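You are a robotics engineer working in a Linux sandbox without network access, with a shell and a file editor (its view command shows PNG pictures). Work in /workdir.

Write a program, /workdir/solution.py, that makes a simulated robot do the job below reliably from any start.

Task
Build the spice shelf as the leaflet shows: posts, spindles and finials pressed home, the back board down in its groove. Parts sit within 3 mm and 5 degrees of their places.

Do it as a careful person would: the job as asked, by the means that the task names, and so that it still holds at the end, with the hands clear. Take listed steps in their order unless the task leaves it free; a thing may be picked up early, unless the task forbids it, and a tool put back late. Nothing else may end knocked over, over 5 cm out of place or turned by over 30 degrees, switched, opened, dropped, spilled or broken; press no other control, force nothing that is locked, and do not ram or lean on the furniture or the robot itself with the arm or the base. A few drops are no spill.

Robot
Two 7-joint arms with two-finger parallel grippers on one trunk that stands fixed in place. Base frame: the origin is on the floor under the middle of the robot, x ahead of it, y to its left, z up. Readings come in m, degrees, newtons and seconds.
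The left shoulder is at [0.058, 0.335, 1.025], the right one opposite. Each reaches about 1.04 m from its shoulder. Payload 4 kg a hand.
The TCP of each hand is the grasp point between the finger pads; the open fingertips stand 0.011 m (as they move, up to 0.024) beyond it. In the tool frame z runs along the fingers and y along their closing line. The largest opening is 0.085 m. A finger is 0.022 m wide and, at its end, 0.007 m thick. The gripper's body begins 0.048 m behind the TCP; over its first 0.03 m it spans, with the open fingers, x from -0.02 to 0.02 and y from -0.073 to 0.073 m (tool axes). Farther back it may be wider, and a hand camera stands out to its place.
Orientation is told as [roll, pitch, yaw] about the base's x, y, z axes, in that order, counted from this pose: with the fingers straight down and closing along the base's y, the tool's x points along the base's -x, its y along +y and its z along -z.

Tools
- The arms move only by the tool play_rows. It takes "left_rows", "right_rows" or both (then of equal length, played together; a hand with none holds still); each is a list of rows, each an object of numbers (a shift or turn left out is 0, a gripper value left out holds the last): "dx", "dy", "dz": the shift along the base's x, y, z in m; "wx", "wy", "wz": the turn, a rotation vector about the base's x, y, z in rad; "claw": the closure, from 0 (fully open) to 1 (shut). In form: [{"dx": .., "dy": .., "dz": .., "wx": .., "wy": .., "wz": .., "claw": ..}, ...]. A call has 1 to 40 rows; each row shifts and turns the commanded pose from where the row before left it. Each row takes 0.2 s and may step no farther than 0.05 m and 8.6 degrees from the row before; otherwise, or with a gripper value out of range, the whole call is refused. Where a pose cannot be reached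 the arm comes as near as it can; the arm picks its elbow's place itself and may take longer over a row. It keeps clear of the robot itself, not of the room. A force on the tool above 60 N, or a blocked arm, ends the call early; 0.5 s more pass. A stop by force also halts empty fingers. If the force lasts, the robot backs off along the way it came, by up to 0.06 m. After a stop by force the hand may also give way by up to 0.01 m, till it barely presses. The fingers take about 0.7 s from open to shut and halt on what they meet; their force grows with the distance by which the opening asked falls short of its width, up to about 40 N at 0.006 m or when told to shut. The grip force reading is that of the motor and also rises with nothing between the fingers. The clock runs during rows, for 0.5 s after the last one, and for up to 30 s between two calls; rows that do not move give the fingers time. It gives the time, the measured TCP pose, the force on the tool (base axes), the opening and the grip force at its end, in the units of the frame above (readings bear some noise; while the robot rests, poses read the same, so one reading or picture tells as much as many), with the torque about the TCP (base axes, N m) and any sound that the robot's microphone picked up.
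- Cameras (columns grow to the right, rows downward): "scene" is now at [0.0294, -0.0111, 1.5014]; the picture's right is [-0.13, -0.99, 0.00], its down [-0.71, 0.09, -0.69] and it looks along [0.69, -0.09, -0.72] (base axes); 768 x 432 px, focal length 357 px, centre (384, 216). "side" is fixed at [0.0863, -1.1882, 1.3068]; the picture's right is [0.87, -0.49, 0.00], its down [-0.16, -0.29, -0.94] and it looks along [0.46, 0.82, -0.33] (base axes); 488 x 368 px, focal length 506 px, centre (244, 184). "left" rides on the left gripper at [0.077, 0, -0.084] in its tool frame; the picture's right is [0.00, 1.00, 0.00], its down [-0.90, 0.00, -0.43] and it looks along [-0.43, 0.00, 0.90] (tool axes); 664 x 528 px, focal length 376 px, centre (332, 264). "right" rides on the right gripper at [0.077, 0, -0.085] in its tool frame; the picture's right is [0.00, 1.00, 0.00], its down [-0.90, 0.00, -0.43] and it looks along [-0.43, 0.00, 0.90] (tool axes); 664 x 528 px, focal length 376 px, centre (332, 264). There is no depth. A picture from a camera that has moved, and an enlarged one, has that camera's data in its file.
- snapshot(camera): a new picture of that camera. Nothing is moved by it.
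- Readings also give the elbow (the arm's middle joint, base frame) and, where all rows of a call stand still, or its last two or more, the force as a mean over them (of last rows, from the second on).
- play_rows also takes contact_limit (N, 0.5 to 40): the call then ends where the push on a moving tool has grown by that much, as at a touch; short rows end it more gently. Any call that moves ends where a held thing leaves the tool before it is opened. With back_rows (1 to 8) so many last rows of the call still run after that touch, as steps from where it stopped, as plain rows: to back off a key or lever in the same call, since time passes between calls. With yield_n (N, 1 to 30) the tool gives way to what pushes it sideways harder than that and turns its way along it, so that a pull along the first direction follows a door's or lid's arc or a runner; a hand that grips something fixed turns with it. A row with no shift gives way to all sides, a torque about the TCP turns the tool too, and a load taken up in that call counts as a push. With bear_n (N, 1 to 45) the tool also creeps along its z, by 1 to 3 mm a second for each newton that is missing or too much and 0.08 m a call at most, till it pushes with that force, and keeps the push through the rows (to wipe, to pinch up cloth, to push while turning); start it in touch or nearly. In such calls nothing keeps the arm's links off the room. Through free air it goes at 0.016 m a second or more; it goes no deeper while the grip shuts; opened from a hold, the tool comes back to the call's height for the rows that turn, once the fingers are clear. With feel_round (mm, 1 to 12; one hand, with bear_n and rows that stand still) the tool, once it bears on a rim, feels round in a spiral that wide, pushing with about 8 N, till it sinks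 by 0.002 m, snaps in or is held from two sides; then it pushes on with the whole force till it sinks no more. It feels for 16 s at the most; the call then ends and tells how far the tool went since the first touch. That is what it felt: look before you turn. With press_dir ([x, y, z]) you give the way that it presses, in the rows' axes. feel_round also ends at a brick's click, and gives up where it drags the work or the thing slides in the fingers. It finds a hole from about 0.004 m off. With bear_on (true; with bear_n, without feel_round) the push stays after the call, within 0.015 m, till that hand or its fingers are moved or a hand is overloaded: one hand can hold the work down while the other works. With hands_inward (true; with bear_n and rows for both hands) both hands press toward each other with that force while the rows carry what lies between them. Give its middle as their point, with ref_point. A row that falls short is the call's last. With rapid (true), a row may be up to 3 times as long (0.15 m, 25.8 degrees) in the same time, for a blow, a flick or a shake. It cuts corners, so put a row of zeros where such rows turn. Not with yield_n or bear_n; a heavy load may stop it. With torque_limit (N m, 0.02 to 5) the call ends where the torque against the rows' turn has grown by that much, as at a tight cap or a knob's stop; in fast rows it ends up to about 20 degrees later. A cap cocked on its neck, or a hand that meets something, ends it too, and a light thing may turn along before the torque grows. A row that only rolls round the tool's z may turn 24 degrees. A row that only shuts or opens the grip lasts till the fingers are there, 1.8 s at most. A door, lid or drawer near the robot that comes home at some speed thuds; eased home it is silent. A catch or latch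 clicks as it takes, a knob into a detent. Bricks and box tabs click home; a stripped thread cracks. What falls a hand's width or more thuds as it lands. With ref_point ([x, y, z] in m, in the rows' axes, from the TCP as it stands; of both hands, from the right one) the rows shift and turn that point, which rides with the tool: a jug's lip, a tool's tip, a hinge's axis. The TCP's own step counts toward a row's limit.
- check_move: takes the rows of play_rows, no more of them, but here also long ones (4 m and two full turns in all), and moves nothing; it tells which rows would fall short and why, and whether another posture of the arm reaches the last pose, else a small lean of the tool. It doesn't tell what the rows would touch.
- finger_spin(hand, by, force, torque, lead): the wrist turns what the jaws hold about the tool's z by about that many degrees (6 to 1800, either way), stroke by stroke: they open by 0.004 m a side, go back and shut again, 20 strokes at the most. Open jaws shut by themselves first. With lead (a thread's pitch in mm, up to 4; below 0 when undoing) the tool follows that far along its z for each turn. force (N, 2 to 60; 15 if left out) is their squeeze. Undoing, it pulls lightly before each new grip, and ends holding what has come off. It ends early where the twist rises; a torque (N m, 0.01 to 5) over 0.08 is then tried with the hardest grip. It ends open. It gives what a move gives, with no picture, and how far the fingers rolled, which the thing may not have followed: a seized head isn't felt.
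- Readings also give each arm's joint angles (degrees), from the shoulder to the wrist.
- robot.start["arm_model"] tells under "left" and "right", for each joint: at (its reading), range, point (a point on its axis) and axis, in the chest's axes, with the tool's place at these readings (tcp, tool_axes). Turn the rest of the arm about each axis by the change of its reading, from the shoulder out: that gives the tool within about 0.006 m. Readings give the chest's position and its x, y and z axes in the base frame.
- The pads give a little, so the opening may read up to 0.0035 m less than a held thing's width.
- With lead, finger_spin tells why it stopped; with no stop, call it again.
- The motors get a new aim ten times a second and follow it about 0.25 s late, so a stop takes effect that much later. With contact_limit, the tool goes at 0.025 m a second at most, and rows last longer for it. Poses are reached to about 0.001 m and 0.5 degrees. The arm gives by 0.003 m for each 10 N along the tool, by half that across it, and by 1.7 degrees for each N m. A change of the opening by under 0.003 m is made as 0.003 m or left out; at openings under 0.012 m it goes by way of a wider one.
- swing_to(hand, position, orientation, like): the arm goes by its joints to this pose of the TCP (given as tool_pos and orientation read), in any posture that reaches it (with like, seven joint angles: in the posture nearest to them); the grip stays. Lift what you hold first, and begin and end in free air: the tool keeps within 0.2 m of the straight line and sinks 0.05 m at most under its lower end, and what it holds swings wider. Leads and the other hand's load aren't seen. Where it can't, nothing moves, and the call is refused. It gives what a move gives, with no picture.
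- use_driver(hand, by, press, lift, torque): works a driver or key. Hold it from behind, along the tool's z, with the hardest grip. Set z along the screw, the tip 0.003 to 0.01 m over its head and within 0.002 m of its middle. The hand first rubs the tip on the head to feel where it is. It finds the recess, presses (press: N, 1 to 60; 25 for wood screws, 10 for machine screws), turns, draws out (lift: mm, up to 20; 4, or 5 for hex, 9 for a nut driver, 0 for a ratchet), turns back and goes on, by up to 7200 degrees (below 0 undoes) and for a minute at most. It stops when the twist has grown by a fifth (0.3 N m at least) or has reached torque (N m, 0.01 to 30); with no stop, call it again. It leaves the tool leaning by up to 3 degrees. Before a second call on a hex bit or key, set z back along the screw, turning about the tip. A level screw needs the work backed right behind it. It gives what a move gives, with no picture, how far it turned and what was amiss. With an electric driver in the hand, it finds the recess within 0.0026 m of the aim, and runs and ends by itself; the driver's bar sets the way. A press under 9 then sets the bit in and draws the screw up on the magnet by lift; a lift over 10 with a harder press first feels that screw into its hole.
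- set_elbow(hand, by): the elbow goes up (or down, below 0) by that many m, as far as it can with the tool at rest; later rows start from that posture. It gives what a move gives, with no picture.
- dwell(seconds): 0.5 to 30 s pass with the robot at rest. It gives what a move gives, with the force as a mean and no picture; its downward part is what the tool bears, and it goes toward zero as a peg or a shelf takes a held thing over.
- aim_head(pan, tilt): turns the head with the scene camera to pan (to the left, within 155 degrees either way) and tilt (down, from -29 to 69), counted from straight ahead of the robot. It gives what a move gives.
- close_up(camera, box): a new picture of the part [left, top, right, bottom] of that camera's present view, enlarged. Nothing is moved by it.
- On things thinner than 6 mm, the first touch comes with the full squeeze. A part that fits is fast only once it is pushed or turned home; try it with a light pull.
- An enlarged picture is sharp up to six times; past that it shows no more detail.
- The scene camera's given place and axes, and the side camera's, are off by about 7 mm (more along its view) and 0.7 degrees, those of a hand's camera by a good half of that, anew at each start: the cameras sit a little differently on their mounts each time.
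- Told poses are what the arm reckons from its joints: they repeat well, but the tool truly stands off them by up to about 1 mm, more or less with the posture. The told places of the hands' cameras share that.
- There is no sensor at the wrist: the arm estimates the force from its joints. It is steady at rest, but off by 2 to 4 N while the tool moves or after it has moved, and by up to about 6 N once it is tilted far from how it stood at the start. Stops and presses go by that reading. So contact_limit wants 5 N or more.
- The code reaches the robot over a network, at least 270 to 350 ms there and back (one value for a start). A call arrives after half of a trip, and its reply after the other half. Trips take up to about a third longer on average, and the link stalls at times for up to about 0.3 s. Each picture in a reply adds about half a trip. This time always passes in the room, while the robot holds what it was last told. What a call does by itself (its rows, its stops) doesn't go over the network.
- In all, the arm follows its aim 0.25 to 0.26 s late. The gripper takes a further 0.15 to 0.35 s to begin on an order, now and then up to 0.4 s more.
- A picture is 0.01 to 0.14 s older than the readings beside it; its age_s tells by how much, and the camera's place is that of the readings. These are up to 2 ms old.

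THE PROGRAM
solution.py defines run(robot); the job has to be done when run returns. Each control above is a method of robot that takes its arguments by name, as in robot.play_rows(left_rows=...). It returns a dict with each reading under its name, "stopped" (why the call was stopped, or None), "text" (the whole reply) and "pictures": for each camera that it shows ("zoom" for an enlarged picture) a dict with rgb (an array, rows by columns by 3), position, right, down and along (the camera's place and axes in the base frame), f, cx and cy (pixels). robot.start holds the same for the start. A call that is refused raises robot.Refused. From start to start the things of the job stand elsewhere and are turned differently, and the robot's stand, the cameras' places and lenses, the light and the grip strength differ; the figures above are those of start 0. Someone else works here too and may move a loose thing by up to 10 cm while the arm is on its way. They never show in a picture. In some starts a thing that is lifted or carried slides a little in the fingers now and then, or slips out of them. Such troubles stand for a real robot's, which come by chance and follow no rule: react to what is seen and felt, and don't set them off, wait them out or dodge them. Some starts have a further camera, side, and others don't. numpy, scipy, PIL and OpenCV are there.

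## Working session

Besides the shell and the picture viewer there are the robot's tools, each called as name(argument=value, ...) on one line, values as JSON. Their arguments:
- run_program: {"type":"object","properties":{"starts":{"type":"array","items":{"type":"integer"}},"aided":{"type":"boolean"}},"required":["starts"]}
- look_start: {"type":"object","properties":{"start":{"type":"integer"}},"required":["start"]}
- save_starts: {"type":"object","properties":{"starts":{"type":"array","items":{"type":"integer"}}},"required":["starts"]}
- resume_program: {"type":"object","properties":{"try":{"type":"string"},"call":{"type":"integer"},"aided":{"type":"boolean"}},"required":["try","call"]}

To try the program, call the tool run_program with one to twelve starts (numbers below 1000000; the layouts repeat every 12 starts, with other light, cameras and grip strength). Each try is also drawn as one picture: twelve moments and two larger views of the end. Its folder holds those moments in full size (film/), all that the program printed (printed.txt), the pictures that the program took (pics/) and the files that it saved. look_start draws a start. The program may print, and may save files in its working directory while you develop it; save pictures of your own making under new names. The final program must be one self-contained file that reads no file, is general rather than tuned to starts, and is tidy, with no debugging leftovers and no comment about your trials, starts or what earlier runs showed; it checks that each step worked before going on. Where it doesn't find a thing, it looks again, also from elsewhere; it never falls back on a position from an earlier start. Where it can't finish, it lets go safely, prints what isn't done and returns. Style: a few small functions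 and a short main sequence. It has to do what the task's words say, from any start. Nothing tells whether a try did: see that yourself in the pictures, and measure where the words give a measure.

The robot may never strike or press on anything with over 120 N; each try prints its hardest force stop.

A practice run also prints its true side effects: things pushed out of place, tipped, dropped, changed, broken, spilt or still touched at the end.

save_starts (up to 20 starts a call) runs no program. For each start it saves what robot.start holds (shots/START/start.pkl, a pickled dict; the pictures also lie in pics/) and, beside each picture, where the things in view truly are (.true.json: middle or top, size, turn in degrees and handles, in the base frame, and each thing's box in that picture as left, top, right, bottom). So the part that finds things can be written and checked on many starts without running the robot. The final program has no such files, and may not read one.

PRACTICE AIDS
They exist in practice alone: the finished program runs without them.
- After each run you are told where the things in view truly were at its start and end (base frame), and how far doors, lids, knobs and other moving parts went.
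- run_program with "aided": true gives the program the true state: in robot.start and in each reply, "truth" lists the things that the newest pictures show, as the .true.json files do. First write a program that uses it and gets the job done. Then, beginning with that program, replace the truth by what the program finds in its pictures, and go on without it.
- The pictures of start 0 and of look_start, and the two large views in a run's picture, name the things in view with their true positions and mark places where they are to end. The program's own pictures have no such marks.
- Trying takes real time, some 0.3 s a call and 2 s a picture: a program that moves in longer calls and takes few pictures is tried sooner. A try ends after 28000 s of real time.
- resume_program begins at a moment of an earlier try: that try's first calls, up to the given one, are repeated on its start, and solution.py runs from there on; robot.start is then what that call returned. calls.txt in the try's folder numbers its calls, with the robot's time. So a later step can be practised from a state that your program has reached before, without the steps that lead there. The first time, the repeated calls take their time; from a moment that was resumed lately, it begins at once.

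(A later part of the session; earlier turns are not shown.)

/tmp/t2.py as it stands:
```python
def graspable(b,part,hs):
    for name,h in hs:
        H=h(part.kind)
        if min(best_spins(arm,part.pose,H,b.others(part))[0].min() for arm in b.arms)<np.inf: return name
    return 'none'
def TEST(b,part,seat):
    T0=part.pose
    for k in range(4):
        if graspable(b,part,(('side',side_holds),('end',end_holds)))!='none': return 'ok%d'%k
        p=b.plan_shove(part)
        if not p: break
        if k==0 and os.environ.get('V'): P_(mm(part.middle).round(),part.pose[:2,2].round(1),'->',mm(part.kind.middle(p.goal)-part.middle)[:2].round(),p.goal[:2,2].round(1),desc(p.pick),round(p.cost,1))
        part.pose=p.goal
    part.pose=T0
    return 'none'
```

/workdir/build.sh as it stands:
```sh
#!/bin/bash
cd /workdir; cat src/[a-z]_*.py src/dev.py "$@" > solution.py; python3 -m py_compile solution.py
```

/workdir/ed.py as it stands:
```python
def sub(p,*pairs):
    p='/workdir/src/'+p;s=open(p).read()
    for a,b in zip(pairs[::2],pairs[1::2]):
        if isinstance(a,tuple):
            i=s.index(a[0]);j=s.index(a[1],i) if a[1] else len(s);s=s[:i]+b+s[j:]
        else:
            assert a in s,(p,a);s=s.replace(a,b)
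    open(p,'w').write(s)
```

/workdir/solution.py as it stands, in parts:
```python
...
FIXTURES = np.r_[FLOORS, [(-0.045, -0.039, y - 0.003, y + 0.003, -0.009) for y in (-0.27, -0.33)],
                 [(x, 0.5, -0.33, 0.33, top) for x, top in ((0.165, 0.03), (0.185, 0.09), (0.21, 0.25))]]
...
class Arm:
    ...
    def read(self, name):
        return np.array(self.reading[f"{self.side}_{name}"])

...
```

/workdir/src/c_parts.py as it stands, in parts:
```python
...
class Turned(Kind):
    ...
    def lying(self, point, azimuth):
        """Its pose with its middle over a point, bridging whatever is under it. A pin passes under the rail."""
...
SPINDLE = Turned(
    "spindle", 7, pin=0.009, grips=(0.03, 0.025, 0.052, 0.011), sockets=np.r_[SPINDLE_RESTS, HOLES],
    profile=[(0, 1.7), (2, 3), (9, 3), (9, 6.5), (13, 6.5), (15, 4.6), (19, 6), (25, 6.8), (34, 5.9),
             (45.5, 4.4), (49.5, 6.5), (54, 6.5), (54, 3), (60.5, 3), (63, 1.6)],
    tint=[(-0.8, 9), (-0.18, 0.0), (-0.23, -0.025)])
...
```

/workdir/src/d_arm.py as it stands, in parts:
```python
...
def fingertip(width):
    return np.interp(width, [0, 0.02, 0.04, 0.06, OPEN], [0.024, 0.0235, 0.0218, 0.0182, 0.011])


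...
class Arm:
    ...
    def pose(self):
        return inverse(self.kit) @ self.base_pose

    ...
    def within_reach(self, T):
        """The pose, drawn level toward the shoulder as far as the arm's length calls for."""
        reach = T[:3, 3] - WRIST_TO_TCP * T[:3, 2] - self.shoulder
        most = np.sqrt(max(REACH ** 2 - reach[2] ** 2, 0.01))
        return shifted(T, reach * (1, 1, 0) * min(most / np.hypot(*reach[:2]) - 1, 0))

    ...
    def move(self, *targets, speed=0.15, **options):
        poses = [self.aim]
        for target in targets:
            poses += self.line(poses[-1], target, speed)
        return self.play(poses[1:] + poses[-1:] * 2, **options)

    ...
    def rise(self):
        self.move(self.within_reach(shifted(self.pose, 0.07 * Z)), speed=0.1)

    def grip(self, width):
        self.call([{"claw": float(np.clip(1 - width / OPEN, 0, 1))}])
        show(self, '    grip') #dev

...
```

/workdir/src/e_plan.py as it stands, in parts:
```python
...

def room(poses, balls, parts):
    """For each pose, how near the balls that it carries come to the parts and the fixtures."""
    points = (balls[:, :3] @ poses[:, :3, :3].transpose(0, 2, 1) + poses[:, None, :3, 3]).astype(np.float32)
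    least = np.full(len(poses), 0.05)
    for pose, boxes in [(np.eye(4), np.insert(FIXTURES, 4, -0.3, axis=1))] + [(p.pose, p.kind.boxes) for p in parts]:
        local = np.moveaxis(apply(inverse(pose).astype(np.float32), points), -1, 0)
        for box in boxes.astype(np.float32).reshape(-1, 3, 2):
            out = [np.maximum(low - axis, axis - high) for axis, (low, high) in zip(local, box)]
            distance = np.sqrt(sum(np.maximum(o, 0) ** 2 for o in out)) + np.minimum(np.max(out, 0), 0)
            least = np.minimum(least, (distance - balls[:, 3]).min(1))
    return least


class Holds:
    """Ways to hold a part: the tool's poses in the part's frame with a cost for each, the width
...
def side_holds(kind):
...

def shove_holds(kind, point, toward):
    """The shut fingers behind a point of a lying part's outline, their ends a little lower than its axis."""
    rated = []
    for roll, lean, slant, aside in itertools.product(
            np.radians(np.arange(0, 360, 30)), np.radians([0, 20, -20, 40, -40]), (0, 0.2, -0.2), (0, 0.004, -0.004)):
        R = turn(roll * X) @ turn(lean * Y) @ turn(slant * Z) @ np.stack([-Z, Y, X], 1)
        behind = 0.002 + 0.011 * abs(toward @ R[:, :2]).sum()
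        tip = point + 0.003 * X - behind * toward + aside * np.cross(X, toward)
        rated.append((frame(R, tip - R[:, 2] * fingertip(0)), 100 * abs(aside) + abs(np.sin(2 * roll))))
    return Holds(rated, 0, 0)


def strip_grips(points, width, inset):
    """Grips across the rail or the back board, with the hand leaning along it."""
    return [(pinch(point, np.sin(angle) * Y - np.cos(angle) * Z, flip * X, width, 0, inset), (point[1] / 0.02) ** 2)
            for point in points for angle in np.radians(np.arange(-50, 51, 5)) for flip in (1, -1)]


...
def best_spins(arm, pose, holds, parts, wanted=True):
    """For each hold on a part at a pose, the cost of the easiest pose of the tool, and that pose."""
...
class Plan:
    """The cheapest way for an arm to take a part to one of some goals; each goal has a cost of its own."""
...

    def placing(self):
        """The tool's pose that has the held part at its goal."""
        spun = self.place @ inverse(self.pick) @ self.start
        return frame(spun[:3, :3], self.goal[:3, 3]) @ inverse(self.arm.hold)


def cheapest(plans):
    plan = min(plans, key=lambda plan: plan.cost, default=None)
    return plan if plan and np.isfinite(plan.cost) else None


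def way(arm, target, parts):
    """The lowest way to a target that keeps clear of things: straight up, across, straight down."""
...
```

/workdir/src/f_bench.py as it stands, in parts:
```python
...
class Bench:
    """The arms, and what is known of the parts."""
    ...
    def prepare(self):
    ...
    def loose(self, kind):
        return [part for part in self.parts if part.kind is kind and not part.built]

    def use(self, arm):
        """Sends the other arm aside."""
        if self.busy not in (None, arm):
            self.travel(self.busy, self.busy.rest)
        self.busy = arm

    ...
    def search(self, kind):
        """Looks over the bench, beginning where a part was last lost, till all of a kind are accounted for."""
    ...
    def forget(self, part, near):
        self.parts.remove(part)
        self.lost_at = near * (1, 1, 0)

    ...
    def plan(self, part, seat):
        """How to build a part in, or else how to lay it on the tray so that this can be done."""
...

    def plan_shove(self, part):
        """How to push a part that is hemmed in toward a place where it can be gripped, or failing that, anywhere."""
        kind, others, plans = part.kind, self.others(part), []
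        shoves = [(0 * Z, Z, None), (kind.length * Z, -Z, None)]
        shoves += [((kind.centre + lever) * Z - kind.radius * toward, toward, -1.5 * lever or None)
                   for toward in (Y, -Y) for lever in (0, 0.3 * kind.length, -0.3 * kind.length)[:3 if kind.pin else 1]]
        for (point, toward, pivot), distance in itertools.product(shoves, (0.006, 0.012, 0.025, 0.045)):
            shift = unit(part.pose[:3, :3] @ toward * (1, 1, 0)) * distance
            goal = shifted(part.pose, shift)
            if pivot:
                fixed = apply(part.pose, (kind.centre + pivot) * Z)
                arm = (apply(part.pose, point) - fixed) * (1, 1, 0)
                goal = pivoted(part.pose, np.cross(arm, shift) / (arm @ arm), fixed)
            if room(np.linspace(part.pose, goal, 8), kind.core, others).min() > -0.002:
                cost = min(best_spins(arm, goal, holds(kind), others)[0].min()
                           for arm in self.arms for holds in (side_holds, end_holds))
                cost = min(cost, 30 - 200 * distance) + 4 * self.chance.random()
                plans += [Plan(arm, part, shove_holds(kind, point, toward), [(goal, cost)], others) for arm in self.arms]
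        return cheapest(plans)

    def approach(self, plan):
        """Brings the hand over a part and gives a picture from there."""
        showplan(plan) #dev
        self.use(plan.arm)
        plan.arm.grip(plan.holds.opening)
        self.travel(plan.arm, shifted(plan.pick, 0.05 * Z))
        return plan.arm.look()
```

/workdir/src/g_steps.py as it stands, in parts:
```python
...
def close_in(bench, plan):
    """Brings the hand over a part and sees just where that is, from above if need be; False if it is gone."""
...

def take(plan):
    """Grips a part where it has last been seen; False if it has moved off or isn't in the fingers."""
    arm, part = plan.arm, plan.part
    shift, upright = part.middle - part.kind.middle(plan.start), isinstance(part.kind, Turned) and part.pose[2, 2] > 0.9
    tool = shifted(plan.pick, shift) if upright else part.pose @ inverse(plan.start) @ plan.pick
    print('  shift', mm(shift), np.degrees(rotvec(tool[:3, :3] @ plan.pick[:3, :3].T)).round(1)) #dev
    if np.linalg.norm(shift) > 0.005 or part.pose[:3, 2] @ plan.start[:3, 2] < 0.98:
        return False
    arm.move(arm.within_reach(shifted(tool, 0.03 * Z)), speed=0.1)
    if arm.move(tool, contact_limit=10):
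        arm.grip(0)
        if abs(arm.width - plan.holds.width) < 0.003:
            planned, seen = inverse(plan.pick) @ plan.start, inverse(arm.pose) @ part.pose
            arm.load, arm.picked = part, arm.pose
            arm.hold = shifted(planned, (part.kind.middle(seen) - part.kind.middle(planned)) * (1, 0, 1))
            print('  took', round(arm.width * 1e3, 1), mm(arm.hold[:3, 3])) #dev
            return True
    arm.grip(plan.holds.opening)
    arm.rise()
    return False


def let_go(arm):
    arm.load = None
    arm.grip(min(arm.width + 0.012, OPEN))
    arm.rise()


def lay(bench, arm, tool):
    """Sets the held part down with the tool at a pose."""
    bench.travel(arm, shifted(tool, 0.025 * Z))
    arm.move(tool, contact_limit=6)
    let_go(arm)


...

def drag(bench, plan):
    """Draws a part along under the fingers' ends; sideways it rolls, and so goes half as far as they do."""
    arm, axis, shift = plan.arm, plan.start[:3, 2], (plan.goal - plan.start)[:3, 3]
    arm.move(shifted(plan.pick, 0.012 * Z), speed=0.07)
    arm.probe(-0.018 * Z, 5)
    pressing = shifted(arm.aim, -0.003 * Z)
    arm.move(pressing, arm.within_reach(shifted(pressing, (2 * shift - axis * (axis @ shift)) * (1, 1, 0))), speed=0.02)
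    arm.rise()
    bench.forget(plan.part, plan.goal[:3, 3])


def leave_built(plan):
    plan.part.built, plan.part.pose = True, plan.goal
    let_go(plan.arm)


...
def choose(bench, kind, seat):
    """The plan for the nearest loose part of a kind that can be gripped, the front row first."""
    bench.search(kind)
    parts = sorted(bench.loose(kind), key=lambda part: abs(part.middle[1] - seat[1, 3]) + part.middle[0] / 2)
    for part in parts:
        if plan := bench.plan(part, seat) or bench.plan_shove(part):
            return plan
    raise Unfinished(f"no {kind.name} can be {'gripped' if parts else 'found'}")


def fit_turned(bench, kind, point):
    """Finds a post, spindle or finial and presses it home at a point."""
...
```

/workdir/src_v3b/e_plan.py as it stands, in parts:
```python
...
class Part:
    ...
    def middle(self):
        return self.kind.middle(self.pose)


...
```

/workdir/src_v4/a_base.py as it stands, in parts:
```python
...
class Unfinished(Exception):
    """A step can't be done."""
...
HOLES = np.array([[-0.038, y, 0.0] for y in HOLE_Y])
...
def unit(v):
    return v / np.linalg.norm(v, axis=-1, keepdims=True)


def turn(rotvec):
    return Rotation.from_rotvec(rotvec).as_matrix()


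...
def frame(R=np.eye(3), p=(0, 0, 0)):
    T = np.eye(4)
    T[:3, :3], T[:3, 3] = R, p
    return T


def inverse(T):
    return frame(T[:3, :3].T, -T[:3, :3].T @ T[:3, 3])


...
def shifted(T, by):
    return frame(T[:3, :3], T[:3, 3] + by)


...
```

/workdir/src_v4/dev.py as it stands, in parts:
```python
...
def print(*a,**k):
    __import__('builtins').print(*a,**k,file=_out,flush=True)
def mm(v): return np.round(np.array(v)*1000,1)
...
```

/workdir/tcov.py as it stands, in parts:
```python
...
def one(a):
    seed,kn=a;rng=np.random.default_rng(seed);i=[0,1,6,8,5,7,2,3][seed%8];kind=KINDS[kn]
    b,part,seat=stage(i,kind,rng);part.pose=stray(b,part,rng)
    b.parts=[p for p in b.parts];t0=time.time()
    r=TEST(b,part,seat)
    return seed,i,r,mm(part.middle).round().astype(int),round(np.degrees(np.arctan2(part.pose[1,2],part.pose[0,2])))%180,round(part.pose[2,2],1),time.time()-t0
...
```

```bash
cd /workdir && cp -r src src_v5 && python3 - <<'EOF'
from ed import sub
sub('e_plan.py',
('def shove_holds','def strip_grips'),
'''def shove_holds(kind, toward):
    """The shut fingers behind a lying part, their ends a little under its axis, or on top of it to roll it."""
    rated, sideways = [], not toward[2]
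    edge = kind.length / 2 * Z - toward * (0, kind.radius, kind.length / 2)
    for roll, lean, aside in itertools.product(range(0, 360, 30), (0, 10, -10, 25, -25, 40, -40), (0, 1, -1)):
        R = turn(np.radians(roll) * X) @ turn(np.radians(lean) * Y) @ np.stack([-Z, Y, X], 1)
        tips = [edge + 0.003 * X - (0.002 + 0.011 * abs(toward @ R[:, :2]).sum()) * toward]
        if abs(toward @ R[:, 0]) > 0.9 and sideways:
            tips += [kind.centre * Z + (0.005 - kind.radius) * X + ahead * toward for ahead in (-0.005, 0, 0.005)]
        offset = aside * np.cross(X, toward) * (0.22 * kind.length if sideways else 0.004)
        rated += [(frame(R, tip + offset - R[:, 2] * fingertip(0)), 0.3 * rank + abs(aside) + abs(np.sin(np.radians(2 * roll))))
                  for rank, tip in enumerate(tips)]
    return Holds(rated, 0, 0)


''',
'''    def placing(self):''',
'''    def picking(self):
        """The tool's pose on the part as it has last been seen; None if that has moved off."""
        part = self.part
        shift = part.middle - part.kind.middle(self.start)
        print('  shift', mm(shift)) #dev
        if np.linalg.norm(shift) > 0.005 or part.pose[:3, 2] @ self.start[:3, 2] < 0.98:
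            return None
        if isinstance(part.kind, Turned) and part.pose[2, 2] > 0.9:
            return shifted(self.pick, shift)
        return part.pose @ inverse(self.start) @ self.pick

    def placing(self):''')
sub('f_bench.py',
('    def plan_shove','    def approach'),
'''    def plan_shove(self, part):
        """How to push a part that is hemmed in to a place where it can be gripped, or failing that, anywhere."""
        kind, others, plans = part.kind, self.others(part), []
        for toward, distance in itertools.product((Y, -Y, Z, -Z), (0.006, 0.012, 0.025)):
            goal = shifted(part.pose, unit(part.pose[:3, :3] @ toward * (1, 1, 0)) * distance)
            costs = [30 - 200 * distance + 10 * self.chance.random()]
            if room(goal[None], kind.core, others) > -0.002:
                costs += [best_spins(arm, goal, holds(kind), others)[0].min() + 4 * self.chance.random()
                          for arm in self.arms for holds in (side_holds, end_holds)]
            plans += [Plan(arm, part, shove_holds(kind, toward), [(goal, min(costs))], others) for arm in self.arms]
        return cheapest(plans)

''')
sub('g_steps.py',
('def take(plan)','def let_go'),
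'''def descend(plan):
    """Brings the fingers down to a part; False if it has moved off or something is in their way."""
    arm, tool = plan.arm, plan.picking()
    return (tool is not None and arm.move(arm.within_reach(shifted(tool, 0.03 * Z)), speed=0.1)
            and arm.move(tool, loaded=plan.holds.width == 0, contact_limit=10))


def take(plan):
    """Grips a part; False if it isn't in the fingers."""
    arm, part = plan.arm, plan.part
    if descend(plan):
        arm.grip(0)
        if abs(arm.width - plan.holds.width) < 0.003:
            planned, seen = inverse(plan.pick) @ plan.start, inverse(arm.pose) @ part.pose
            arm.load, arm.picked = part, arm.pose
            arm.hold = shifted(planned, (part.kind.middle(seen) - part.kind.middle(planned)) * (1, 0, 1))
            print('  took', round(arm.width * 1e3, 1), mm(arm.hold[:3, 3])) #dev
            return True
    arm.grip(plan.holds.opening)
    arm.rise()
    return False


''',
('def drag(','def leave_built'),
'''def shove(bench, plan):
    """Pushes a part along with the shut fingers; on top of it they roll it, which takes twice the way."""
    arm = plan.arm
    if descend(plan):
        stroke = (plan.place - plan.pick)[:3, 3] * (2 if (arm.pose - arm.aim)[2, 3] > 0.002 else 1)
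        print('  stroke', mm(stroke), mm((arm.pose - arm.aim)[:3, 3])) #dev
        arm.move(arm.within_reach(shifted(arm.aim, stroke + 0.003 * unit(stroke))), contact_limit=8)
    arm.rise()
    bench.forget(plan.part, plan.goal[:3, 3])


''',
'                drag(bench, plan)','                shove(bench, plan)',
('    for part in parts:\n        if plan := bench.plan(part, seat)','    raise Unfinished(f"no {kind.name}'),
'''    for plan in itertools.chain((bench.plan(part, seat) for part in parts), map(bench.plan_shove, parts)):
        if plan:
            return plan
''',
'''"""The plan for the nearest loose part of a kind that can be gripped, the front row first."""''',
'''"""The plan for the nearest loose part of a kind that can be gripped, the front row first; else for freeing one."""''')
EOF
./build.sh && cat tl.py && V=1 timeout 550 python3 tcov.py spindle 160 /tmp/t2.py 2>&1 | tail -30 | cut -c1-400
```

```text
import pickle,glob,sys
src=''.join(open(f).read() for f in sorted(glob.glob('/workdir/src/[a-z]_*.py')))+open('/workdir/src/dev.py').read()
exec(src)
from PIL import Image
def mkview(d):
    v=View.__new__(View);v.__dict__.update(d);v.rgb=v.rgb.astype(np.float32);return v
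def load9(i):
    side,kit,mount,views,T=pickle.load(open(f'/workdir/runs/009_start{i}/views.pkl','rb'))
    out=[]
    for tag,d in views:
        v=mkview(d);v.pose=inverse(kit)@v.told@(np.eye(4) if tag=='scene' else mount);out.append(v)
    return side,kit,mount,out,T
def tile(ims,cols,fn):
    h=max(i.shape[0] for i in ims);w=max(i.shape[1] for i in ims);rows=-(-len(ims)//cols)
    W=np.zeros((h*rows,w*cols,3),np.uint8)
    for k,i in enumerate(ims):
        i=np.clip(i,0,255).astype(np.uint8)
        if i.ndim==2:i=np.dstack([i]*3)
        W[k//cols*h:k//cols*h+i.shape[0],k%cols*w:k%cols*w+i.shape[1]]=i
    Image.fromarray(W).save(fn)
def prep(v,mount,w=.085,tint=None):
    v.hidden=hand_mask(v,v.pose@inverse(CAMERA@mount),w);v.tray_tint=tint;v.scores=[]
def traytint(v):
    P=np.concatenate([grid((-.095,-.15),(-.07,.15),TRAY,.003),grid((-.143,-.15),(-.128,.15),TRAY,.003)])
    return np.median(v.sample(v.project(P),tints(v.rgb))[v.shows(P)],0)[1:]
def draw(v,kind,T,im,col):
    w,m=covered(v,apply(T,kind.solids));m=(m>.5).astype(np.uint8);e=(cv2.dilate(m,np.ones((3,3),np.uint8))>m);im[w][e]=col
KINDS={'post':POST,'finial':FINIAL,'spindle':SPINDLE,'rail':RAIL,'back board':BOARD}
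class Fake:
    def __init__(s,i): s.start=pickle.load(open(f'/workdir/shots/{i}/start.pkl','rb'))
def fakebench(i):
    side,kit,mount,views,T=pickle.load(open(f'/workdir/runs/009_start{i}/views.pkl','rb'))
    b=Bench.__new__(Bench);rb=Fake(i);b.arms=[Arm(rb,s,kit) for s in('left','right')];b.busy=b.arms[side=='right'];b.chance=np.random.default_rng(0)
    b.rail,b.board=Part(RAIL, frame(p=RAIL_REST)), Part(BOARD, frame(p=BOARD_REST))
    b.parts=[b.rail,b.board]+[Part(SPINDLE,SPINDLE.standing(p)) for p in SPINDLE_RESTS]
    b.parts+=[Part(KINDS[n],P) for n,P in pickle.load(open(f'/workdir/lay/lay{i}.pkl','rb'))]
    return b
[ -80. -110.  -11.] [0.5 0.8] -> [ 5. -3.] [0.5 0.8] p[-85 -90  12] tilt 25 az -32 cam az -32 z 0.4 33.9
[-87. -86. -11.] [0.3 1. ] -> [ 6. -2.] [0.3 1. ] p[-82 -88  15] tilt 0 az 0 cam az -17 z 0.0 30.6
[ -15. -124.    7.] [-0.2 -1. ] -> [24. -5.] [-0.2 -1. ] p[  -7 -112   33] tilt 0 az 0 cam az -12 z 0.0 5.2
[-68. 276. -11.] [-0.3  0.9] -> [-24.  -8.] [-0.3  0.9] p[-73 274  15] tilt 0 az 0 cam az 20 z 0.0 1.9
[ 55. 285.  -2.] [0.8 0.4] -> [11.  6.] [0.8 0.4] p[ 14 264  35] tilt 17 az 28 cam az 28 z 0.3 3.8
[-74.  -8. -11.] [-0.6  0.8] -> [5. 4.] [-0.6  0.8] p[-82 -14  12] tilt 25 az 37 cam az 37 z 0.4 32.5
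[-72. 196. -11.] [-0.5 -0.9] -> [-22.  12.] [-0.5 -0.9] p[-68 194  15] tilt 0 az 0 cam az -30 z 0.0 4.2
[-130. -113.  -11.] [ 0. -1.] -> [-6. -0.] [ 0. -1.] p[-140 -113   14] tilt 10 az 1 cam az 1 z 0.2 3.8
[-15. 345. -11.] [-0.2 -1. ] -> [ 6. -1.] [-0.2 -1. ] p[-10 344  15] tilt 0 az 0 cam az -11 z 0.0 2.2
[-65. 173. -11.] [-0.4 -0.9] -> [-23.  10.] [-0.4 -0.9] p[-68 189  14] tilt 10 az -23 cam az -23 z 0.2 6.7
[-71. 164. -11.] [0.3 1. ] -> [ 6. -2.] [0.3 1. ] p[-79 167  14] tilt 10 az -16 cam az -16 z 0.2 31.8
[-18. -95.   7.] [-0.3  1. ] -> [24.  8.] [-0.3  1. ] p[ -13 -108   32] tilt 10 az 18 cam az 18 z 0.2 6.1
[-22.  38.   7.] [0.4 0.9] -> [-10. -23.] [0.4 0.9] p[-1 83 28] tilt 0 az 0 cam az 5 z 0.0 33.2
[-75.  99. -11.] [-0. -1.] -> [ 1. 25.] [-0. -1.] p[-72  53  10] tilt 0 az 0 cam az -2 z 0.0 4.7
spindle {'ok0': 146, 'none': 4, 'ok1': 10} time 0.4 8.8
3 L8 [ -80 -110  -11] az58; 10 L6 [-87 -86 -11] az73; 81 L1 [-71 164 -11] az74; 129 L1 [-74  -8 -11] az127
```

```bash
cd /workdir && cat > exp11.py <<'EOF'

_only=[False]
_choose=choose
def choose(bench,kind,seat):
    bench.search(kind)
    keep=[p for p in bench.loose(kind) if p.pose[2,2]>.9]
    if len(keep)==len(bench.loose(kind)): return _choose(bench,kind,seat)
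    L=Bench.loose
    Bench.loose=lambda s,k:[p for p in L(s,k) if p not in keep]
    try: return _choose(bench,kind,seat)
    finally: Bench.loose=L
def run(robot):
    bench=Bench(robot);bench.prepare();rng=np.random.default_rng(None);kind=SPINDLE
    spots=[(-80,-110,58),(-78,20,115),(-70,100,78),(-15,-124,100),(-68,276,108),(-130,-113,90)]
    for k,hole in zip(rng.permutation(len(spots))[:4],HOLES[[3,4,5,6]]):
        x,y,az=spots[k];spot=np.array([x,y,0])/1e3
        part=min([p for p in bench.loose(kind) if p.pose[2,2]>.9],key=lambda p:p.middle[1]+p.middle[0]/2)
        plan=None
        for h in (.006,.012,.02):
            plan=cheapest(Plan(arm,part,side_holds(kind),[(shifted(kind.lying(spot,a),h*Z),0) for a in (az,az+180)],bench.others(part)) for arm in bench.arms)
            if plan: break
        if not(plan and close_in(bench,plan) and take(plan)):
            print('RESULT noplace',spots[k]);continue
        lay(bench,plan.arm,plan.placing());bench.forget(part,spot)
        t0=plan.arm.reading['clock'];print('\nINJECT',spots[k])
        try: fit_turned(bench,kind,hole);print('RESULT ok',spots[k],max(a.reading['clock'] for a in bench.arms)-t0)
        except Unfinished as e: print('RESULT fail',spots[k],e);break
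    bench.use(None)
EOF
./build.sh exp11.py
```

```text
(no output)
```

run_program(starts=[0,6,7,8], aided=true)

```text
start 0: the program ran to its end; ended at 421 s after 168 calls; force stops 0; side effects: none; picture: runs/019_start0/film.png
truly, at the start (base frame, m): gallery rail middle [0.605, -0.13, 0.77], turned -90.0 degrees; arched back board middle [0.825, -0.13, 0.796], turned -90.0 degrees; turned spindle middle [0.675, 0.24, 0.786], turned -90.0 degrees; turned spindle middle [0.675, 0.194, 0.786], turned -90.0 degrees; turned spindle middle [0.675, 0.148, 0.786], turned -90.0 degrees; turned spindle middle [0.675, 0.102, 0.786], turned -90.0 degrees; turned spindle middle [0.75, 0.217, 0.786], turned -90.0 degrees; turned spindle middle [0.75, 0.171, 0.786], turned -90.0 degrees; turned spindle middle [0.75, 0.125, 0.786], turned -90.0 degrees; corner post middle [0.77, -0.358, 0.762], turned 177.0 degrees; brass finial middle [0.685, -0.37, 0.763], turned -143.0 degrees; corner post middle [0.825, -0.482, 0.762], turned -111.0 degrees; brass finial middle [0.511, -0.237, 0.75], turned 35.0 degrees; lettered mug middle [0.44, 0.895, 0.978], turned -38.0 degrees; water bottle middle [0.581, 0.914, 1.046], turned 20.0 degrees; water bottle cap middle [0.581, 0.914, 1.168], turned 20.0 degrees
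truly, at the end (base frame, m): gallery rail middle [0.6, -0.129, 0.77], turned -95.0 degrees; arched back board middle [0.825, -0.13, 0.796], turned -90.0 degrees; turned spindle middle [0.675, 0.24, 0.786], turned -90.0 degrees; turned spindle middle [0.675, 0.194, 0.786], turned -90.0 degrees; turned spindle middle [0.675, 0.148, 0.786], turned -90.0 degrees; turned spindle middle [0.622, -0.232, 0.758], turned 148.0 degrees; turned spindle middle [0.75, 0.217, 0.786], turned -90.0 degrees; turned spindle middle [0.75, 0.171, 0.786], turned -90.0 degrees; turned spindle middle [0.75, 0.125, 0.786], turned -90.0 degrees; corner post middle [0.768, -0.36, 0.762], turned -132.0 degrees; brass finial middle [0.685, -0.37, 0.763], turned -143.0 degrees; corner post middle [0.816, -0.488, 0.762], turned -149.0 degrees; brass finial middle [0.511, -0.237, 0.75], turned 35.0 degrees; lettered mug middle [0.44, 0.895, 0.978], turned -38.0 degrees; water bottle middle [0.581, 0.914, 1.046], turned 20.0 degrees; water bottle cap middle [0.581, 0.914, 1.168], turned 20.0 degrees

start 6: the program ran to its end; ended at 879 s after 355 calls; force stops 0; side effects: none; picture: runs/019_start6/film.png
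truly, at the start (base frame, m): gallery rail middle [0.605, 0.02, 0.77], turned -90.0 degrees; arched back board middle [0.825, 0.02, 0.796], turned -90.0 degrees; turned spindle middle [0.675, 0.39, 0.786], turned -90.0 degrees; turned spindle middle [0.675, 0.344, 0.786], turned -90.0 degrees; turned spindle middle [0.675, 0.298, 0.786], turned -90.0 degrees; turned spindle middle [0.675, 0.252, 0.786], turned -90.0 degrees; turned spindle middle [0.75, 0.367, 0.786], turned -90.0 degrees; turned spindle middle [0.75, 0.321, 0.786], turned -90.0 degrees; turned spindle middle [0.75, 0.275, 0.786], turned -90.0 degrees; corner post middle [0.84, -0.182, 0.762], turned -32.0 degrees; brass finial middle [0.584, -0.2, 0.763], turned -177.0 degrees; corner post middle [0.761, -0.362, 0.762], turned 52.0 degrees; brass finial middle [0.622, -0.21, 0.763], turned 71.0 degrees
truly, at the end (base frame, m): gallery rail middle [0.601, 0.019, 0.77], turned -94.0 degrees; arched back board middle [0.825, 0.02, 0.796], turned -90.0 degrees; turned spindle middle [0.675, 0.39, 0.786], turned -90.0 degrees; turned spindle middle [0.624, -0.078, 0.758], turned -35.0 degrees; turned spindle middle [0.677, 0.02, 0.793], turned -126.0 degrees; turned spindle middle [0.677, -0.02, 0.793], turned 136.0 degrees; turned spindle middle [0.75, 0.367, 0.786], turned -90.0 degrees; turned spindle middle [0.75, 0.321, 0.786], turned -90.0 degrees; turned spindle middle [0.677, 0.06, 0.793], turned 154.0 degrees; corner post middle [0.836, -0.191, 0.762], turned -116.0 degrees; brass finial middle [0.584, -0.2, 0.763], turned -177.0 degrees; corner post middle [0.76, -0.352, 0.762], turned 99.0 degrees; brass finial middle [0.622, -0.21, 0.763], turned 71.0 degrees

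start 7: the program ran to its end; ended at 438 s after 230 calls; force stops 0; side effects: none; picture: runs/019_start7/film.png
truly, at the start (base frame, m): gallery rail middle [0.52, 0.406, 0.77], turned -45.0 degrees; arched back board middle [0.675, 0.562, 0.796], turned -45.0 degrees; turned spindle middle [0.308, 0.718, 0.786], turned -45.0 degrees; turned spindle middle [0.34, 0.685, 0.786], turned -45.0 degrees; turned spindle middle [0.373, 0.653, 0.786], turned -45.0 degrees; turned spindle middle [0.405, 0.62, 0.786], turned -45.0 degrees; turned spindle middle [0.377, 0.754, 0.786], turned -45.0 degrees; turned spindle middle [0.41, 0.722, 0.786], turned -45.0 degrees; turned spindle middle [0.442, 0.689, 0.786], turned -45.0 degrees; corner post middle [0.845, 0.38, 0.762], turned -149.0 degrees; brass finial middle [0.695, 0.269, 0.763], turned 133.0 degrees; corner post middle [0.926, 0.263, 0.762], turned -149.0 degrees; brass finial middle [0.691, 0.21, 0.763], turned -1.0 degrees; oak shelf board middle [0.598, 0.484, 0.761], turned -45.0 degrees; shelf kit board middle [0.598, 0.484, 0.756], turned -45.0 degrees; spice shelf leaflet middle [0.828, 0.658, 0.873], turned -38.0 degrees
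truly, at the end (base frame, m): gallery rail middle [0.517, 0.403, 0.77], turned -41.0 degrees; arched back board middle [0.675, 0.562, 0.796], turned -45.0 degrees; turned spindle middle [0.308, 0.718, 0.786], turned -45.0 degrees; turned spindle middle [0.34, 0.685, 0.786], turned -45.0 degrees; turned spindle middle [0.373, 0.653, 0.786], turned -45.0 degrees; turned spindle middle [0.449, 0.483, 0.758], turned 49.0 degrees; turned spindle middle [0.377, 0.754, 0.786], turned -45.0 degrees; turned spindle middle [0.41, 0.722, 0.786], turned -45.0 degrees; turned spindle middle [0.442, 0.689, 0.786], turned -45.0 degrees; corner post middle [0.835, 0.38, 0.762], turned -175.0 degrees; brass finial middle [0.695, 0.269, 0.763], turned 133.0 degrees; corner post middle [0.922, 0.254, 0.762], turned -118.0 degrees; brass finial middle [0.691, 0.21, 0.763], turned -1.0 degrees; oak shelf board middle [0.598, 0.484, 0.761], turned -45.0 degrees; shelf kit board middle [0.598, 0.484, 0.756], turned -45.0 degrees

start 8: the program ran to its end; ended at 470 s after 192 calls; force stops 0; side effects: none; picture: runs/019_start8/film.png
truly, at the start (base frame, m): gallery rail middle [0.605, -0.08, 0.77], turned -90.0 degrees; arched back board middle [0.825, -0.08, 0.796], turned -90.0 degrees; turned spindle middle [0.675, 0.29, 0.786], turned -90.0 degrees; turned spindle middle [0.675, 0.244, 0.786], turned -90.0 degrees; turned spindle middle [0.675, 0.198, 0.786], turned -90.0 degrees; turned spindle middle [0.675, 0.152, 0.786], turned -90.0 degrees; turned spindle middle [0.75, 0.267, 0.786], turned -90.0 degrees; turned spindle middle [0.75, 0.221, 0.786], turned -90.0 degrees; turned spindle middle [0.75, 0.175, 0.786], turned -90.0 degrees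; corner post middle [0.84, -0.38, 0.762], turned 162.0 degrees; brass finial middle [0.597, -0.281, 0.763], turned -70.0 degrees; corner post middle [0.807, -0.411, 0.762], turned -127.0 degrees; brass finial middle [0.705, -0.315, 0.763], turned -178.0 degrees; oak shelf board middle [0.715, -0.08, 0.761], turned -90.0 degrees; shelf kit board middle [0.715, -0.08, 0.756], turned -90.0 degrees
truly, at the end (base frame, m): gallery rail middle [0.598, -0.079, 0.77], turned -85.0 degrees; arched back board middle [0.825, -0.08, 0.796], turned -90.0 degrees; turned spindle middle [0.675, 0.29, 0.786], turned -90.0 degrees; turned spindle middle [0.675, 0.244, 0.786], turned -90.0 degrees; turned spindle middle [0.675, 0.198, 0.786], turned -90.0 degrees; turned spindle middle [0.616, -0.053, 0.758], turned -137.0 degrees; turned spindle middle [0.75, 0.267, 0.786], turned -90.0 degrees; turned spindle middle [0.75, 0.221, 0.786], turned -90.0 degrees; turned spindle middle [0.75, 0.175, 0.786], turned -90.0 degrees; corner post middle [0.83, -0.381, 0.762], turned -173.0 degrees; brass finial middle [0.597, -0.281, 0.763], turned -70.0 degrees; corner post middle [0.797, -0.415, 0.762], turned -157.0 degrees; brass finial middle [0.705, -0.315, 0.763], turned -178.0 degrees; water bottle middle [0.581, 0.964, 1.046], turned 20.0 degrees
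```

```bash
cd /workdir && for s in 0 6 7 8; do echo == $s; ./lg.sh runs/019_start$s | cut -c1-230 | head -24; done
```

```text
== 0

sr relay 3.9 [-40 232 16];;INJECT (-80, -110, 58)
sl DRAG 34.2 [-80 -110 -11] [0.53 0.85 0];stroke [10.2 -6.3 0] [-0.1 -0.5 2.2];SEEN 15 spindle None [-129 15 -11] err [-51 126 0] 0
sr DRAG 2.2 [-129 14 -11] [0.02 1 0];SEEN 16 spindle False [-129 15 -11] err [-51 126 1] 0;SEEN 17 spindle False [-129 15 -11] err [-51 126 1] 0
sl DRAG 32.7 [-78 -112 -11] [0.52 0.85 0];stroke [10.2 -6.3 0] [0.1 -0.1 2.6]
sr DRAG 38.0 [-79 -112 -11] [0.53 0.85 0];SEEN 20 spindle True [-74 -114 -3] err [5 -3 9] -20;shift [4.2 -2.6 7.9]
sr DRAG 37.8 [-79 -112 -11] [0.54 0.84 0];stroke [-20.3 12.8 0] [1 -0.3 4.4];SEEN 23 spindle None [-90 -106 1] err [-1 -2 13] 30
sr relay 12.4 [-90 -106 2] [0.46 0.74 -0.49];shift [0.9 1.6 -12.8]
sr DRAG 37.8 [-89 -105 -11] [0.53 0.85 0];stroke [-10.2 6.4 0] [1.3 -0.8 2.7];SEEN 26 spindle None [-95 -104 5] err [-1 -2 18] 35
sr relay 11.8 [-95 -104 6] [0.43 0.69 -0.58];SEEN 27 spindle True [-91 -99 3] err [2 3 15] 32;shift [3.4 5.3 -2.8]
sr relay 11.9 [-91 -99 3] [0.44 0.73 -0.53];SEEN 28 spindle True [-91 -97 2] err [2 5 14] 31
sr relay 12.0 [-91 -98 3] [0.46 0.72 -0.52];SEEN 29 spindle False [-91 -97 2] err [2 5 14] 31;SEEN 30 spindle True [-93 -101 4] err [0 1 16] 33
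sr relay 12.0 [-93 -102 4] [0.44 0.71 -0.54];shift [-2 -4 1.2]
sr relay 11.7 [-93 -102 4] [0.44 0.71 -0.54];SEEN 32 spindle True [-91 -99 2] err [2 3 14] 31
sr relay 12.0 [-91 -99 3] [0.45 0.73 -0.52];SEEN 33 spindle True [-90 -98 2] err [3 4 14] 31
sr relay 12.1 [-90 -98 2] [0.44 0.74 -0.51];SEEN 34 spindle True [-91 -99 3] err [2 3 15] 32
sr relay 11.9 [-92 -99 3] [0.45 0.72 -0.53];SEEN 35 spindle True [-91 -98 2] err [2 4 14] 31
sr relay 12.0 [-91 -98 3] [0.46 0.72 -0.52];SEEN 36 spindle True [-90 -98 2] err [3 4 14] 30;RESULT fail (-80, -110, 58) a spindle won't go in
== 6

sl relay 5.0 [-40 232 16];;INJECT (-68, 276, 108);follow [-1.7 -1] -0.03
sl DRAG 1.9 [-69 278 -11] [-0.25 0.97 0];stroke [-48.4 -12.5 0] [0 -0.3 4.2]
sl relay 11.4 [-78 275 -11] [-0.25 0.97 0]
sl 5.7 [-100 200 -11] [-0.32 0.95 0];SNAP;RESULT ok (-68, 276, 108) 96.29999999999998
sr relay 3.1 [-40 278 16];;INJECT (-15, -124, 100)
sr 5.6 [-17 -124 7] [0.16 -0.99 0];SNAP;RESULT ok (-15, -124, 100) 46.00000000000003
sl relay 3.3 [35 255 16];;INJECT (-70, 100, 78)
sl DRAG 32.9 [-94 110 -11] [0.12 0.99 0];stroke [11.9 -1.4 0] [1.1 -0.6 3.7]
sl DRAG 32.4 [-91 109 -11] [0.11 0.99 0];stroke [11.9 -1.4 0] [1 0.2 3.4]
sl DRAG 31.5 [-85 109 -11] [0.12 0.99 0];stroke [-1.5 -11.9 0] [-1.1 0.2 0.1]
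sl DRAG 30.6 [-86 100 -11] [0.12 0.99 0];stroke [-1.4 -11.9 0] [-0.4 -0 -0.2]
sl DRAG 34.4 [-85 100 -11] [0.15 0.99 0];stroke [11.9 -1.8 0] [0.3 0.2 4.6]
sl DRAG 31.6 [-79 99 -11] [0.14 0.99 0];stroke [11.9 -1.7 0] [0.6 -0.2 4.3]
sl DRAG 5.1 [-75 99 -11] [0.02 1 0];stroke [0.4 25 0] [0.1 -0.4 0.4]
sl relay 11.8 [-75 120 -11] [0.02 1 0]
sl 6.2 [-100 190 -11] [-0.74 0.67 0];touch [0.6 -0.1 9.6];SNAP;RESULT ok (-70, 100, 78) 256.59999999999997
sl relay 4.8 [-40 324 16]
sl relay 4.8 [-41 325 16];;INJECT (-80, -110, 58)
sr DRAG 31.7 [-78 -109 -11] [0.57 0.82 0];stroke [-19.8 13.6 0] [0.8 -1 4.1];SEEN 46 spindle None [-87 -102 1] err [-1 -1 13] 29
sr relay 12.9 [-88 -103 1] [0.51 0.72 -0.48];shift [0.9 1.1 -12.1]
sl DRAG 33.4 [-87 -102 -11] [0.57 0.82 0];stroke [-9.8 6.9 0] [0.4 -0.7 5.6];SEEN 49 spindle None [-90 -100 2] err [-1 -2 13] 31
sr relay 12.0 [-91 -101 3] [0.49 0.7 -0.52];SEEN 50 spindle True [-88 -96 1] err [2 3 13] 29;shift [2.6 4.6 -1.4]
sr relay 12.7 [-88 -96 1] [0.51 0.71 -0.49];SEEN 51 spindle True [-88 -96 1] err [2 3 13] 29
== 7

sl relay 3.2 [-40 232 16];;INJECT (-70, 100, 78)
sl DRAG 31.5 [-96 104 -11] [0.01 1 0];stroke [-12 0.1 0] [-0.4 -0.1 0.5];SEEN 8 spindle None [-106 102 13] err [0 -2 24] 0
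sl relay 9.7 [-106 101 13] [-0.07 1 0];SEEN 9 spindle False [-106 102 13] err [0 -2 24] 0;SEEN 10 spindle True [-105 106 13] err [0 2 24] 0
sl relay 9.7 [-105 106 13] [-0.06 1 0];shift [0.2 4.3 0]
sl relay 9.7 [-105 106 13] [-0.06 1 0];SEEN 12 spindle False [-105 106 13] err [0 2 24] 0;SEEN 13 spindle True [-104 104 13] err [2 -0 24] 0
sl relay 9.7 [-104 103 13] [-0.13 0.99 0];shift [1.3 -2.7 0]
sl relay 9.7 [-104 103 13] [-0.13 0.99 0];SEEN 15 spindle False [-104 104 13] err [2 -0 24] 0;SEEN 16 spindle True [-104 103 13] err [2 -1 24] 0
sl relay 9.7 [-104 102 13] [-0.14 0.99 0]
sl relay 9.7 [-104 102 13] [-0.14 0.99 0];SEEN 18 spindle False [-104 103 13] err [2 -1 24] 0;SEEN 19 spindle True [-104 103 13] err [2 -1 24] 0
sl relay 9.7 [-104 102 13] [-0.12 0.99 0]
sl relay 9.7 [-104 102 13] [-0.12 0.99 0];SEEN 21 spindle False [-104 103 13] err [2 -1 24] 0;SEEN 22 spindle True [-105 103 13] err [1 -0 24] 0
sl relay 9.7 [-105 103 13] [-0.07 1 0]
sl relay 9.7 [-105 103 13] [-0.07 1 0];SEEN 24 spindle False [-105 103 13] err [1 -0 24] 0;SEEN 25 spindle True [-105 103 13] err [0 -0 24] 0
sl relay 9.7 [-105 103 13] [-0.08 1 0]
sl relay 9.7 [-105 103 13] [-0.08 1 0];SEEN 27 spindle False [-105 103 13] err [0 -0 24] 0;SEEN 28 spindle True [-105 106 13] err [1 3 24] 0
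sl relay 9.7 [-105 106 13] [-0.06 1 0];shift [0.5 2.9 0]
sl relay 9.7 [-105 106 13] [-0.06 1 0];SEEN 30 spindle False [-105 106 13] err [1 3 24] 0;SEEN 31 spindle True [-106 106 13] err [0 3 24] 0
sl relay 9.7 [-106 106 13] [-0.06 1 0]
sl relay 9.7 [-106 106 13] [-0.06 1 0];SEEN 33 spindle False [-106 106 13] err [0 3 24] 0;SEEN 34 spindle True [-106 107 13] err [0 3 24] 0
sl relay 9.7 [-105 106 13] [-0.06 1 0]
sl relay 9.7 [-105 106 13] [-0.06 1 0];SEEN 36 spindle False [-106 107 13] err [0 3 24] 0;SEEN 37 spindle True [-105 104 13] err [1 -0 24] 0
sl relay 9.7 [-105 103 13] [-0.08 1 0];shift [0.5 -3 0]
sl relay 9.7 [-105 103 13] [-0.08 1 0];SEEN 39 spindle False [-105 104 13] err [1 -0 24] 0;SEEN 40 spindle True [-105 106 13] err [0 2 24] 0
== 8

sr relay 3.2 [-40 232 16];;INJECT (-78, 20, 115)
sr DRAG 30.3 [-71 24 -11] [0.44 -0.9 0];stroke [-10.8 -5.2 0] [-0.1 0.1 4]
sr DRAG 32.7 [-79 21 -11] [0.44 -0.9 0];stroke [-10.8 -5.3 0] [0.9 0.5 3.8]
sr DRAG 28.6 [-85 18 -11] [0.43 -0.9 0];stroke [-10.8 22.5 0] [0.3 0.2 0.2]
sr DRAG 30.2 [-87 23 -11] [0.44 -0.9 0];stroke [-5.3 10.8 0] [0.1 -0.1 0];SEEN 17 spindle None [-94 25 5] err [4 -2 18] 35
sr relay 10.7 [-95 25 6] [0.48 -0.66 -0.58];SEEN 18 spindle True [-94 25 5] err [4 -1 18] 35
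sr relay 10.7 [-94 25 6] [0.49 -0.65 -0.58];SEEN 19 spindle False [-94 25 5] err [4 -1 18] 35;SEEN 20 spindle True [-98 26 9] err [1 -0 22] 40
sr relay 10.7 [-98 26 10] [0.5 -0.57 -0.64];shift [-3.4 1 3.8]
sr relay 10.7 [-98 26 10] [0.5 -0.57 -0.64];SEEN 22 spindle True [-95 24 5] err [4 -2 18] 35;shift [2.9 -1.5 -3.8]
sr relay 10.7 [-95 25 6] [0.5 -0.65 -0.58];SEEN 23 spindle True [-95 25 6] err [4 -1 18] 36
sr relay 10.6 [-95 26 6] [0.49 -0.64 -0.59];SEEN 24 spindle False [-95 25 6] err [4 -1 18] 36;SEEN 25 spindle True [-98 26 10] err [1 -1 22] 41
sr relay 10.6 [-98 26 10] [0.5 -0.57 -0.66];shift [-2.8 0.7 4]
sr relay 10.7 [-98 26 10] [0.5 -0.57 -0.66];SEEN 27 spindle False [-98 26 10] err [1 -1 22] 41;SEEN 28 spindle True [-97 26 9] err [1 -1 22] 40
sr relay 10.7 [-98 26 10] [0.5 -0.58 -0.64]
sr relay 10.6 [-98 26 10] [0.5 -0.58 -0.64];SEEN 30 spindle False [-97 26 9] err [1 -1 22] 40;SEEN 31 spindle True [-98 26 10] err [1 -1 22] 41
sr relay 10.6 [-98 26 10] [0.51 -0.56 -0.66]
sr relay 10.8 [-98 26 10] [0.51 -0.56 -0.66];SEEN 33 spindle False [-98 26 10] err [1 -1 22] 41;SEEN 34 spindle True [-98 25 9] err [1 -1 22] 40
sr relay 10.8 [-98 26 10] [0.51 -0.57 -0.64]
sr relay 10.7 [-98 26 10] [0.51 -0.57 -0.64];SEEN 36 spindle False [-98 25 9] err [1 -1 22] 40;SEEN 37 spindle True [-98 26 9] err [1 -1 22] 40
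sr relay 10.7 [-98 26 10] [0.51 -0.57 -0.64]
sr relay 10.7 [-98 26 10] [0.51 -0.57 -0.64];SEEN 39 spindle False [-98 26 9] err [1 -1 22] 40;SEEN 40 spindle True [-98 26 9] err [1 -1 22] 40
sr relay 10.7 [-98 26 10] [0.51 -0.57 -0.64]
sr relay 10.7 [-98 26 10] [0.51 -0.57 -0.64];SEEN 42 spindle True [-94 25 5] err [4 -2 18] 35;shift [3.2 -1.1 -3.8];RESULT fail (-78, 20, 115) a spindle won't go in
```

```bash
cd /workdir && python3 - <<'EOF'
from ed import sub
sub('f_bench.py',
('    def plan_shove','    def approach'),
'''    def plan_shove(self, part):
        """How to push a part that is hemmed in to where it can be gripped; failing that, anywhere but into another."""
        kind, others, plans = part.kind, self.others(part), []
        for toward, distance in itertools.product((Y, -Y, Z, -Z), (0.006, 0.012, 0.025)):
            goal = shifted(part.pose, unit(part.pose[:3, :3] @ toward * (1, 1, 0)) * distance)
            costs = [30 - 200 * distance + 10 * self.chance.random()]
            if room(goal[None], kind.core, others) > -0.002:
                costs += [best_spins(arm, goal, holds(kind), others)[0].min() + 4 * self.chance.random()
                          for arm in self.arms for holds in (side_holds, end_holds)]
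            if room(goal[None], kind.core, others, FIXTURES[:0]) > -0.001:
                plans += [Plan(arm, part, shove_holds(kind, toward), [(goal, min(costs))], others) for arm in self.arms]
        return cheapest(plans)

''')
sub('e_plan.py','def room(poses, balls, parts):','def room(poses, balls, parts, fixtures=FIXTURES):','np.insert(FIXTURES, 4','np.insert(fixtures, 4')
EOF
cat > strip.py <<'EOF'
import glob,re
s=''.join(open(f).read().rstrip('\n')+'\n\n' for f in sorted(glob.glob('/workdir/src/[a-z]_*.py')))
s=''.join(l for l in s.splitlines(True) if not l.rstrip().endswith('#dev'))
s=re.sub(r'\n{2,}(# -{20,})',r'\n\n\n\1',s).rstrip('\n')+'\n'
open('/workdir/solution.py','w').write(s)
EOF
python3 strip.py && python3 -m pyflakes solution.py; python3 -m pycodestyle --max-line-length=125 solution.py | head; wc solution.py; awk 'length>120' solution.py | wc -l; ./build.sh;  V=1 timeout 550 python3 tcov.py spindle 160 /tmp/t2.py 2>&1 | tail -2 | cut -c1-400
```

```text
 1411  8137 66087 solution.py
10
spindle {'ok0': 146, 'none': 5, 'ok1': 9} time 0.4 8.3
3 L8 [ -80 -110  -11] az58; 10 L6 [-87 -86 -11] az73; 81 L1 [-71 164 -11] az74; 86 L2 [-22  38   7] az65; 129 L1 [-74  -8 -11] az127
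python3.13: No module named pyflakes
python3.13: No module named pycodestyle
```

```bash
cd /workdir && ./build.sh
```

```text
(no output)
```

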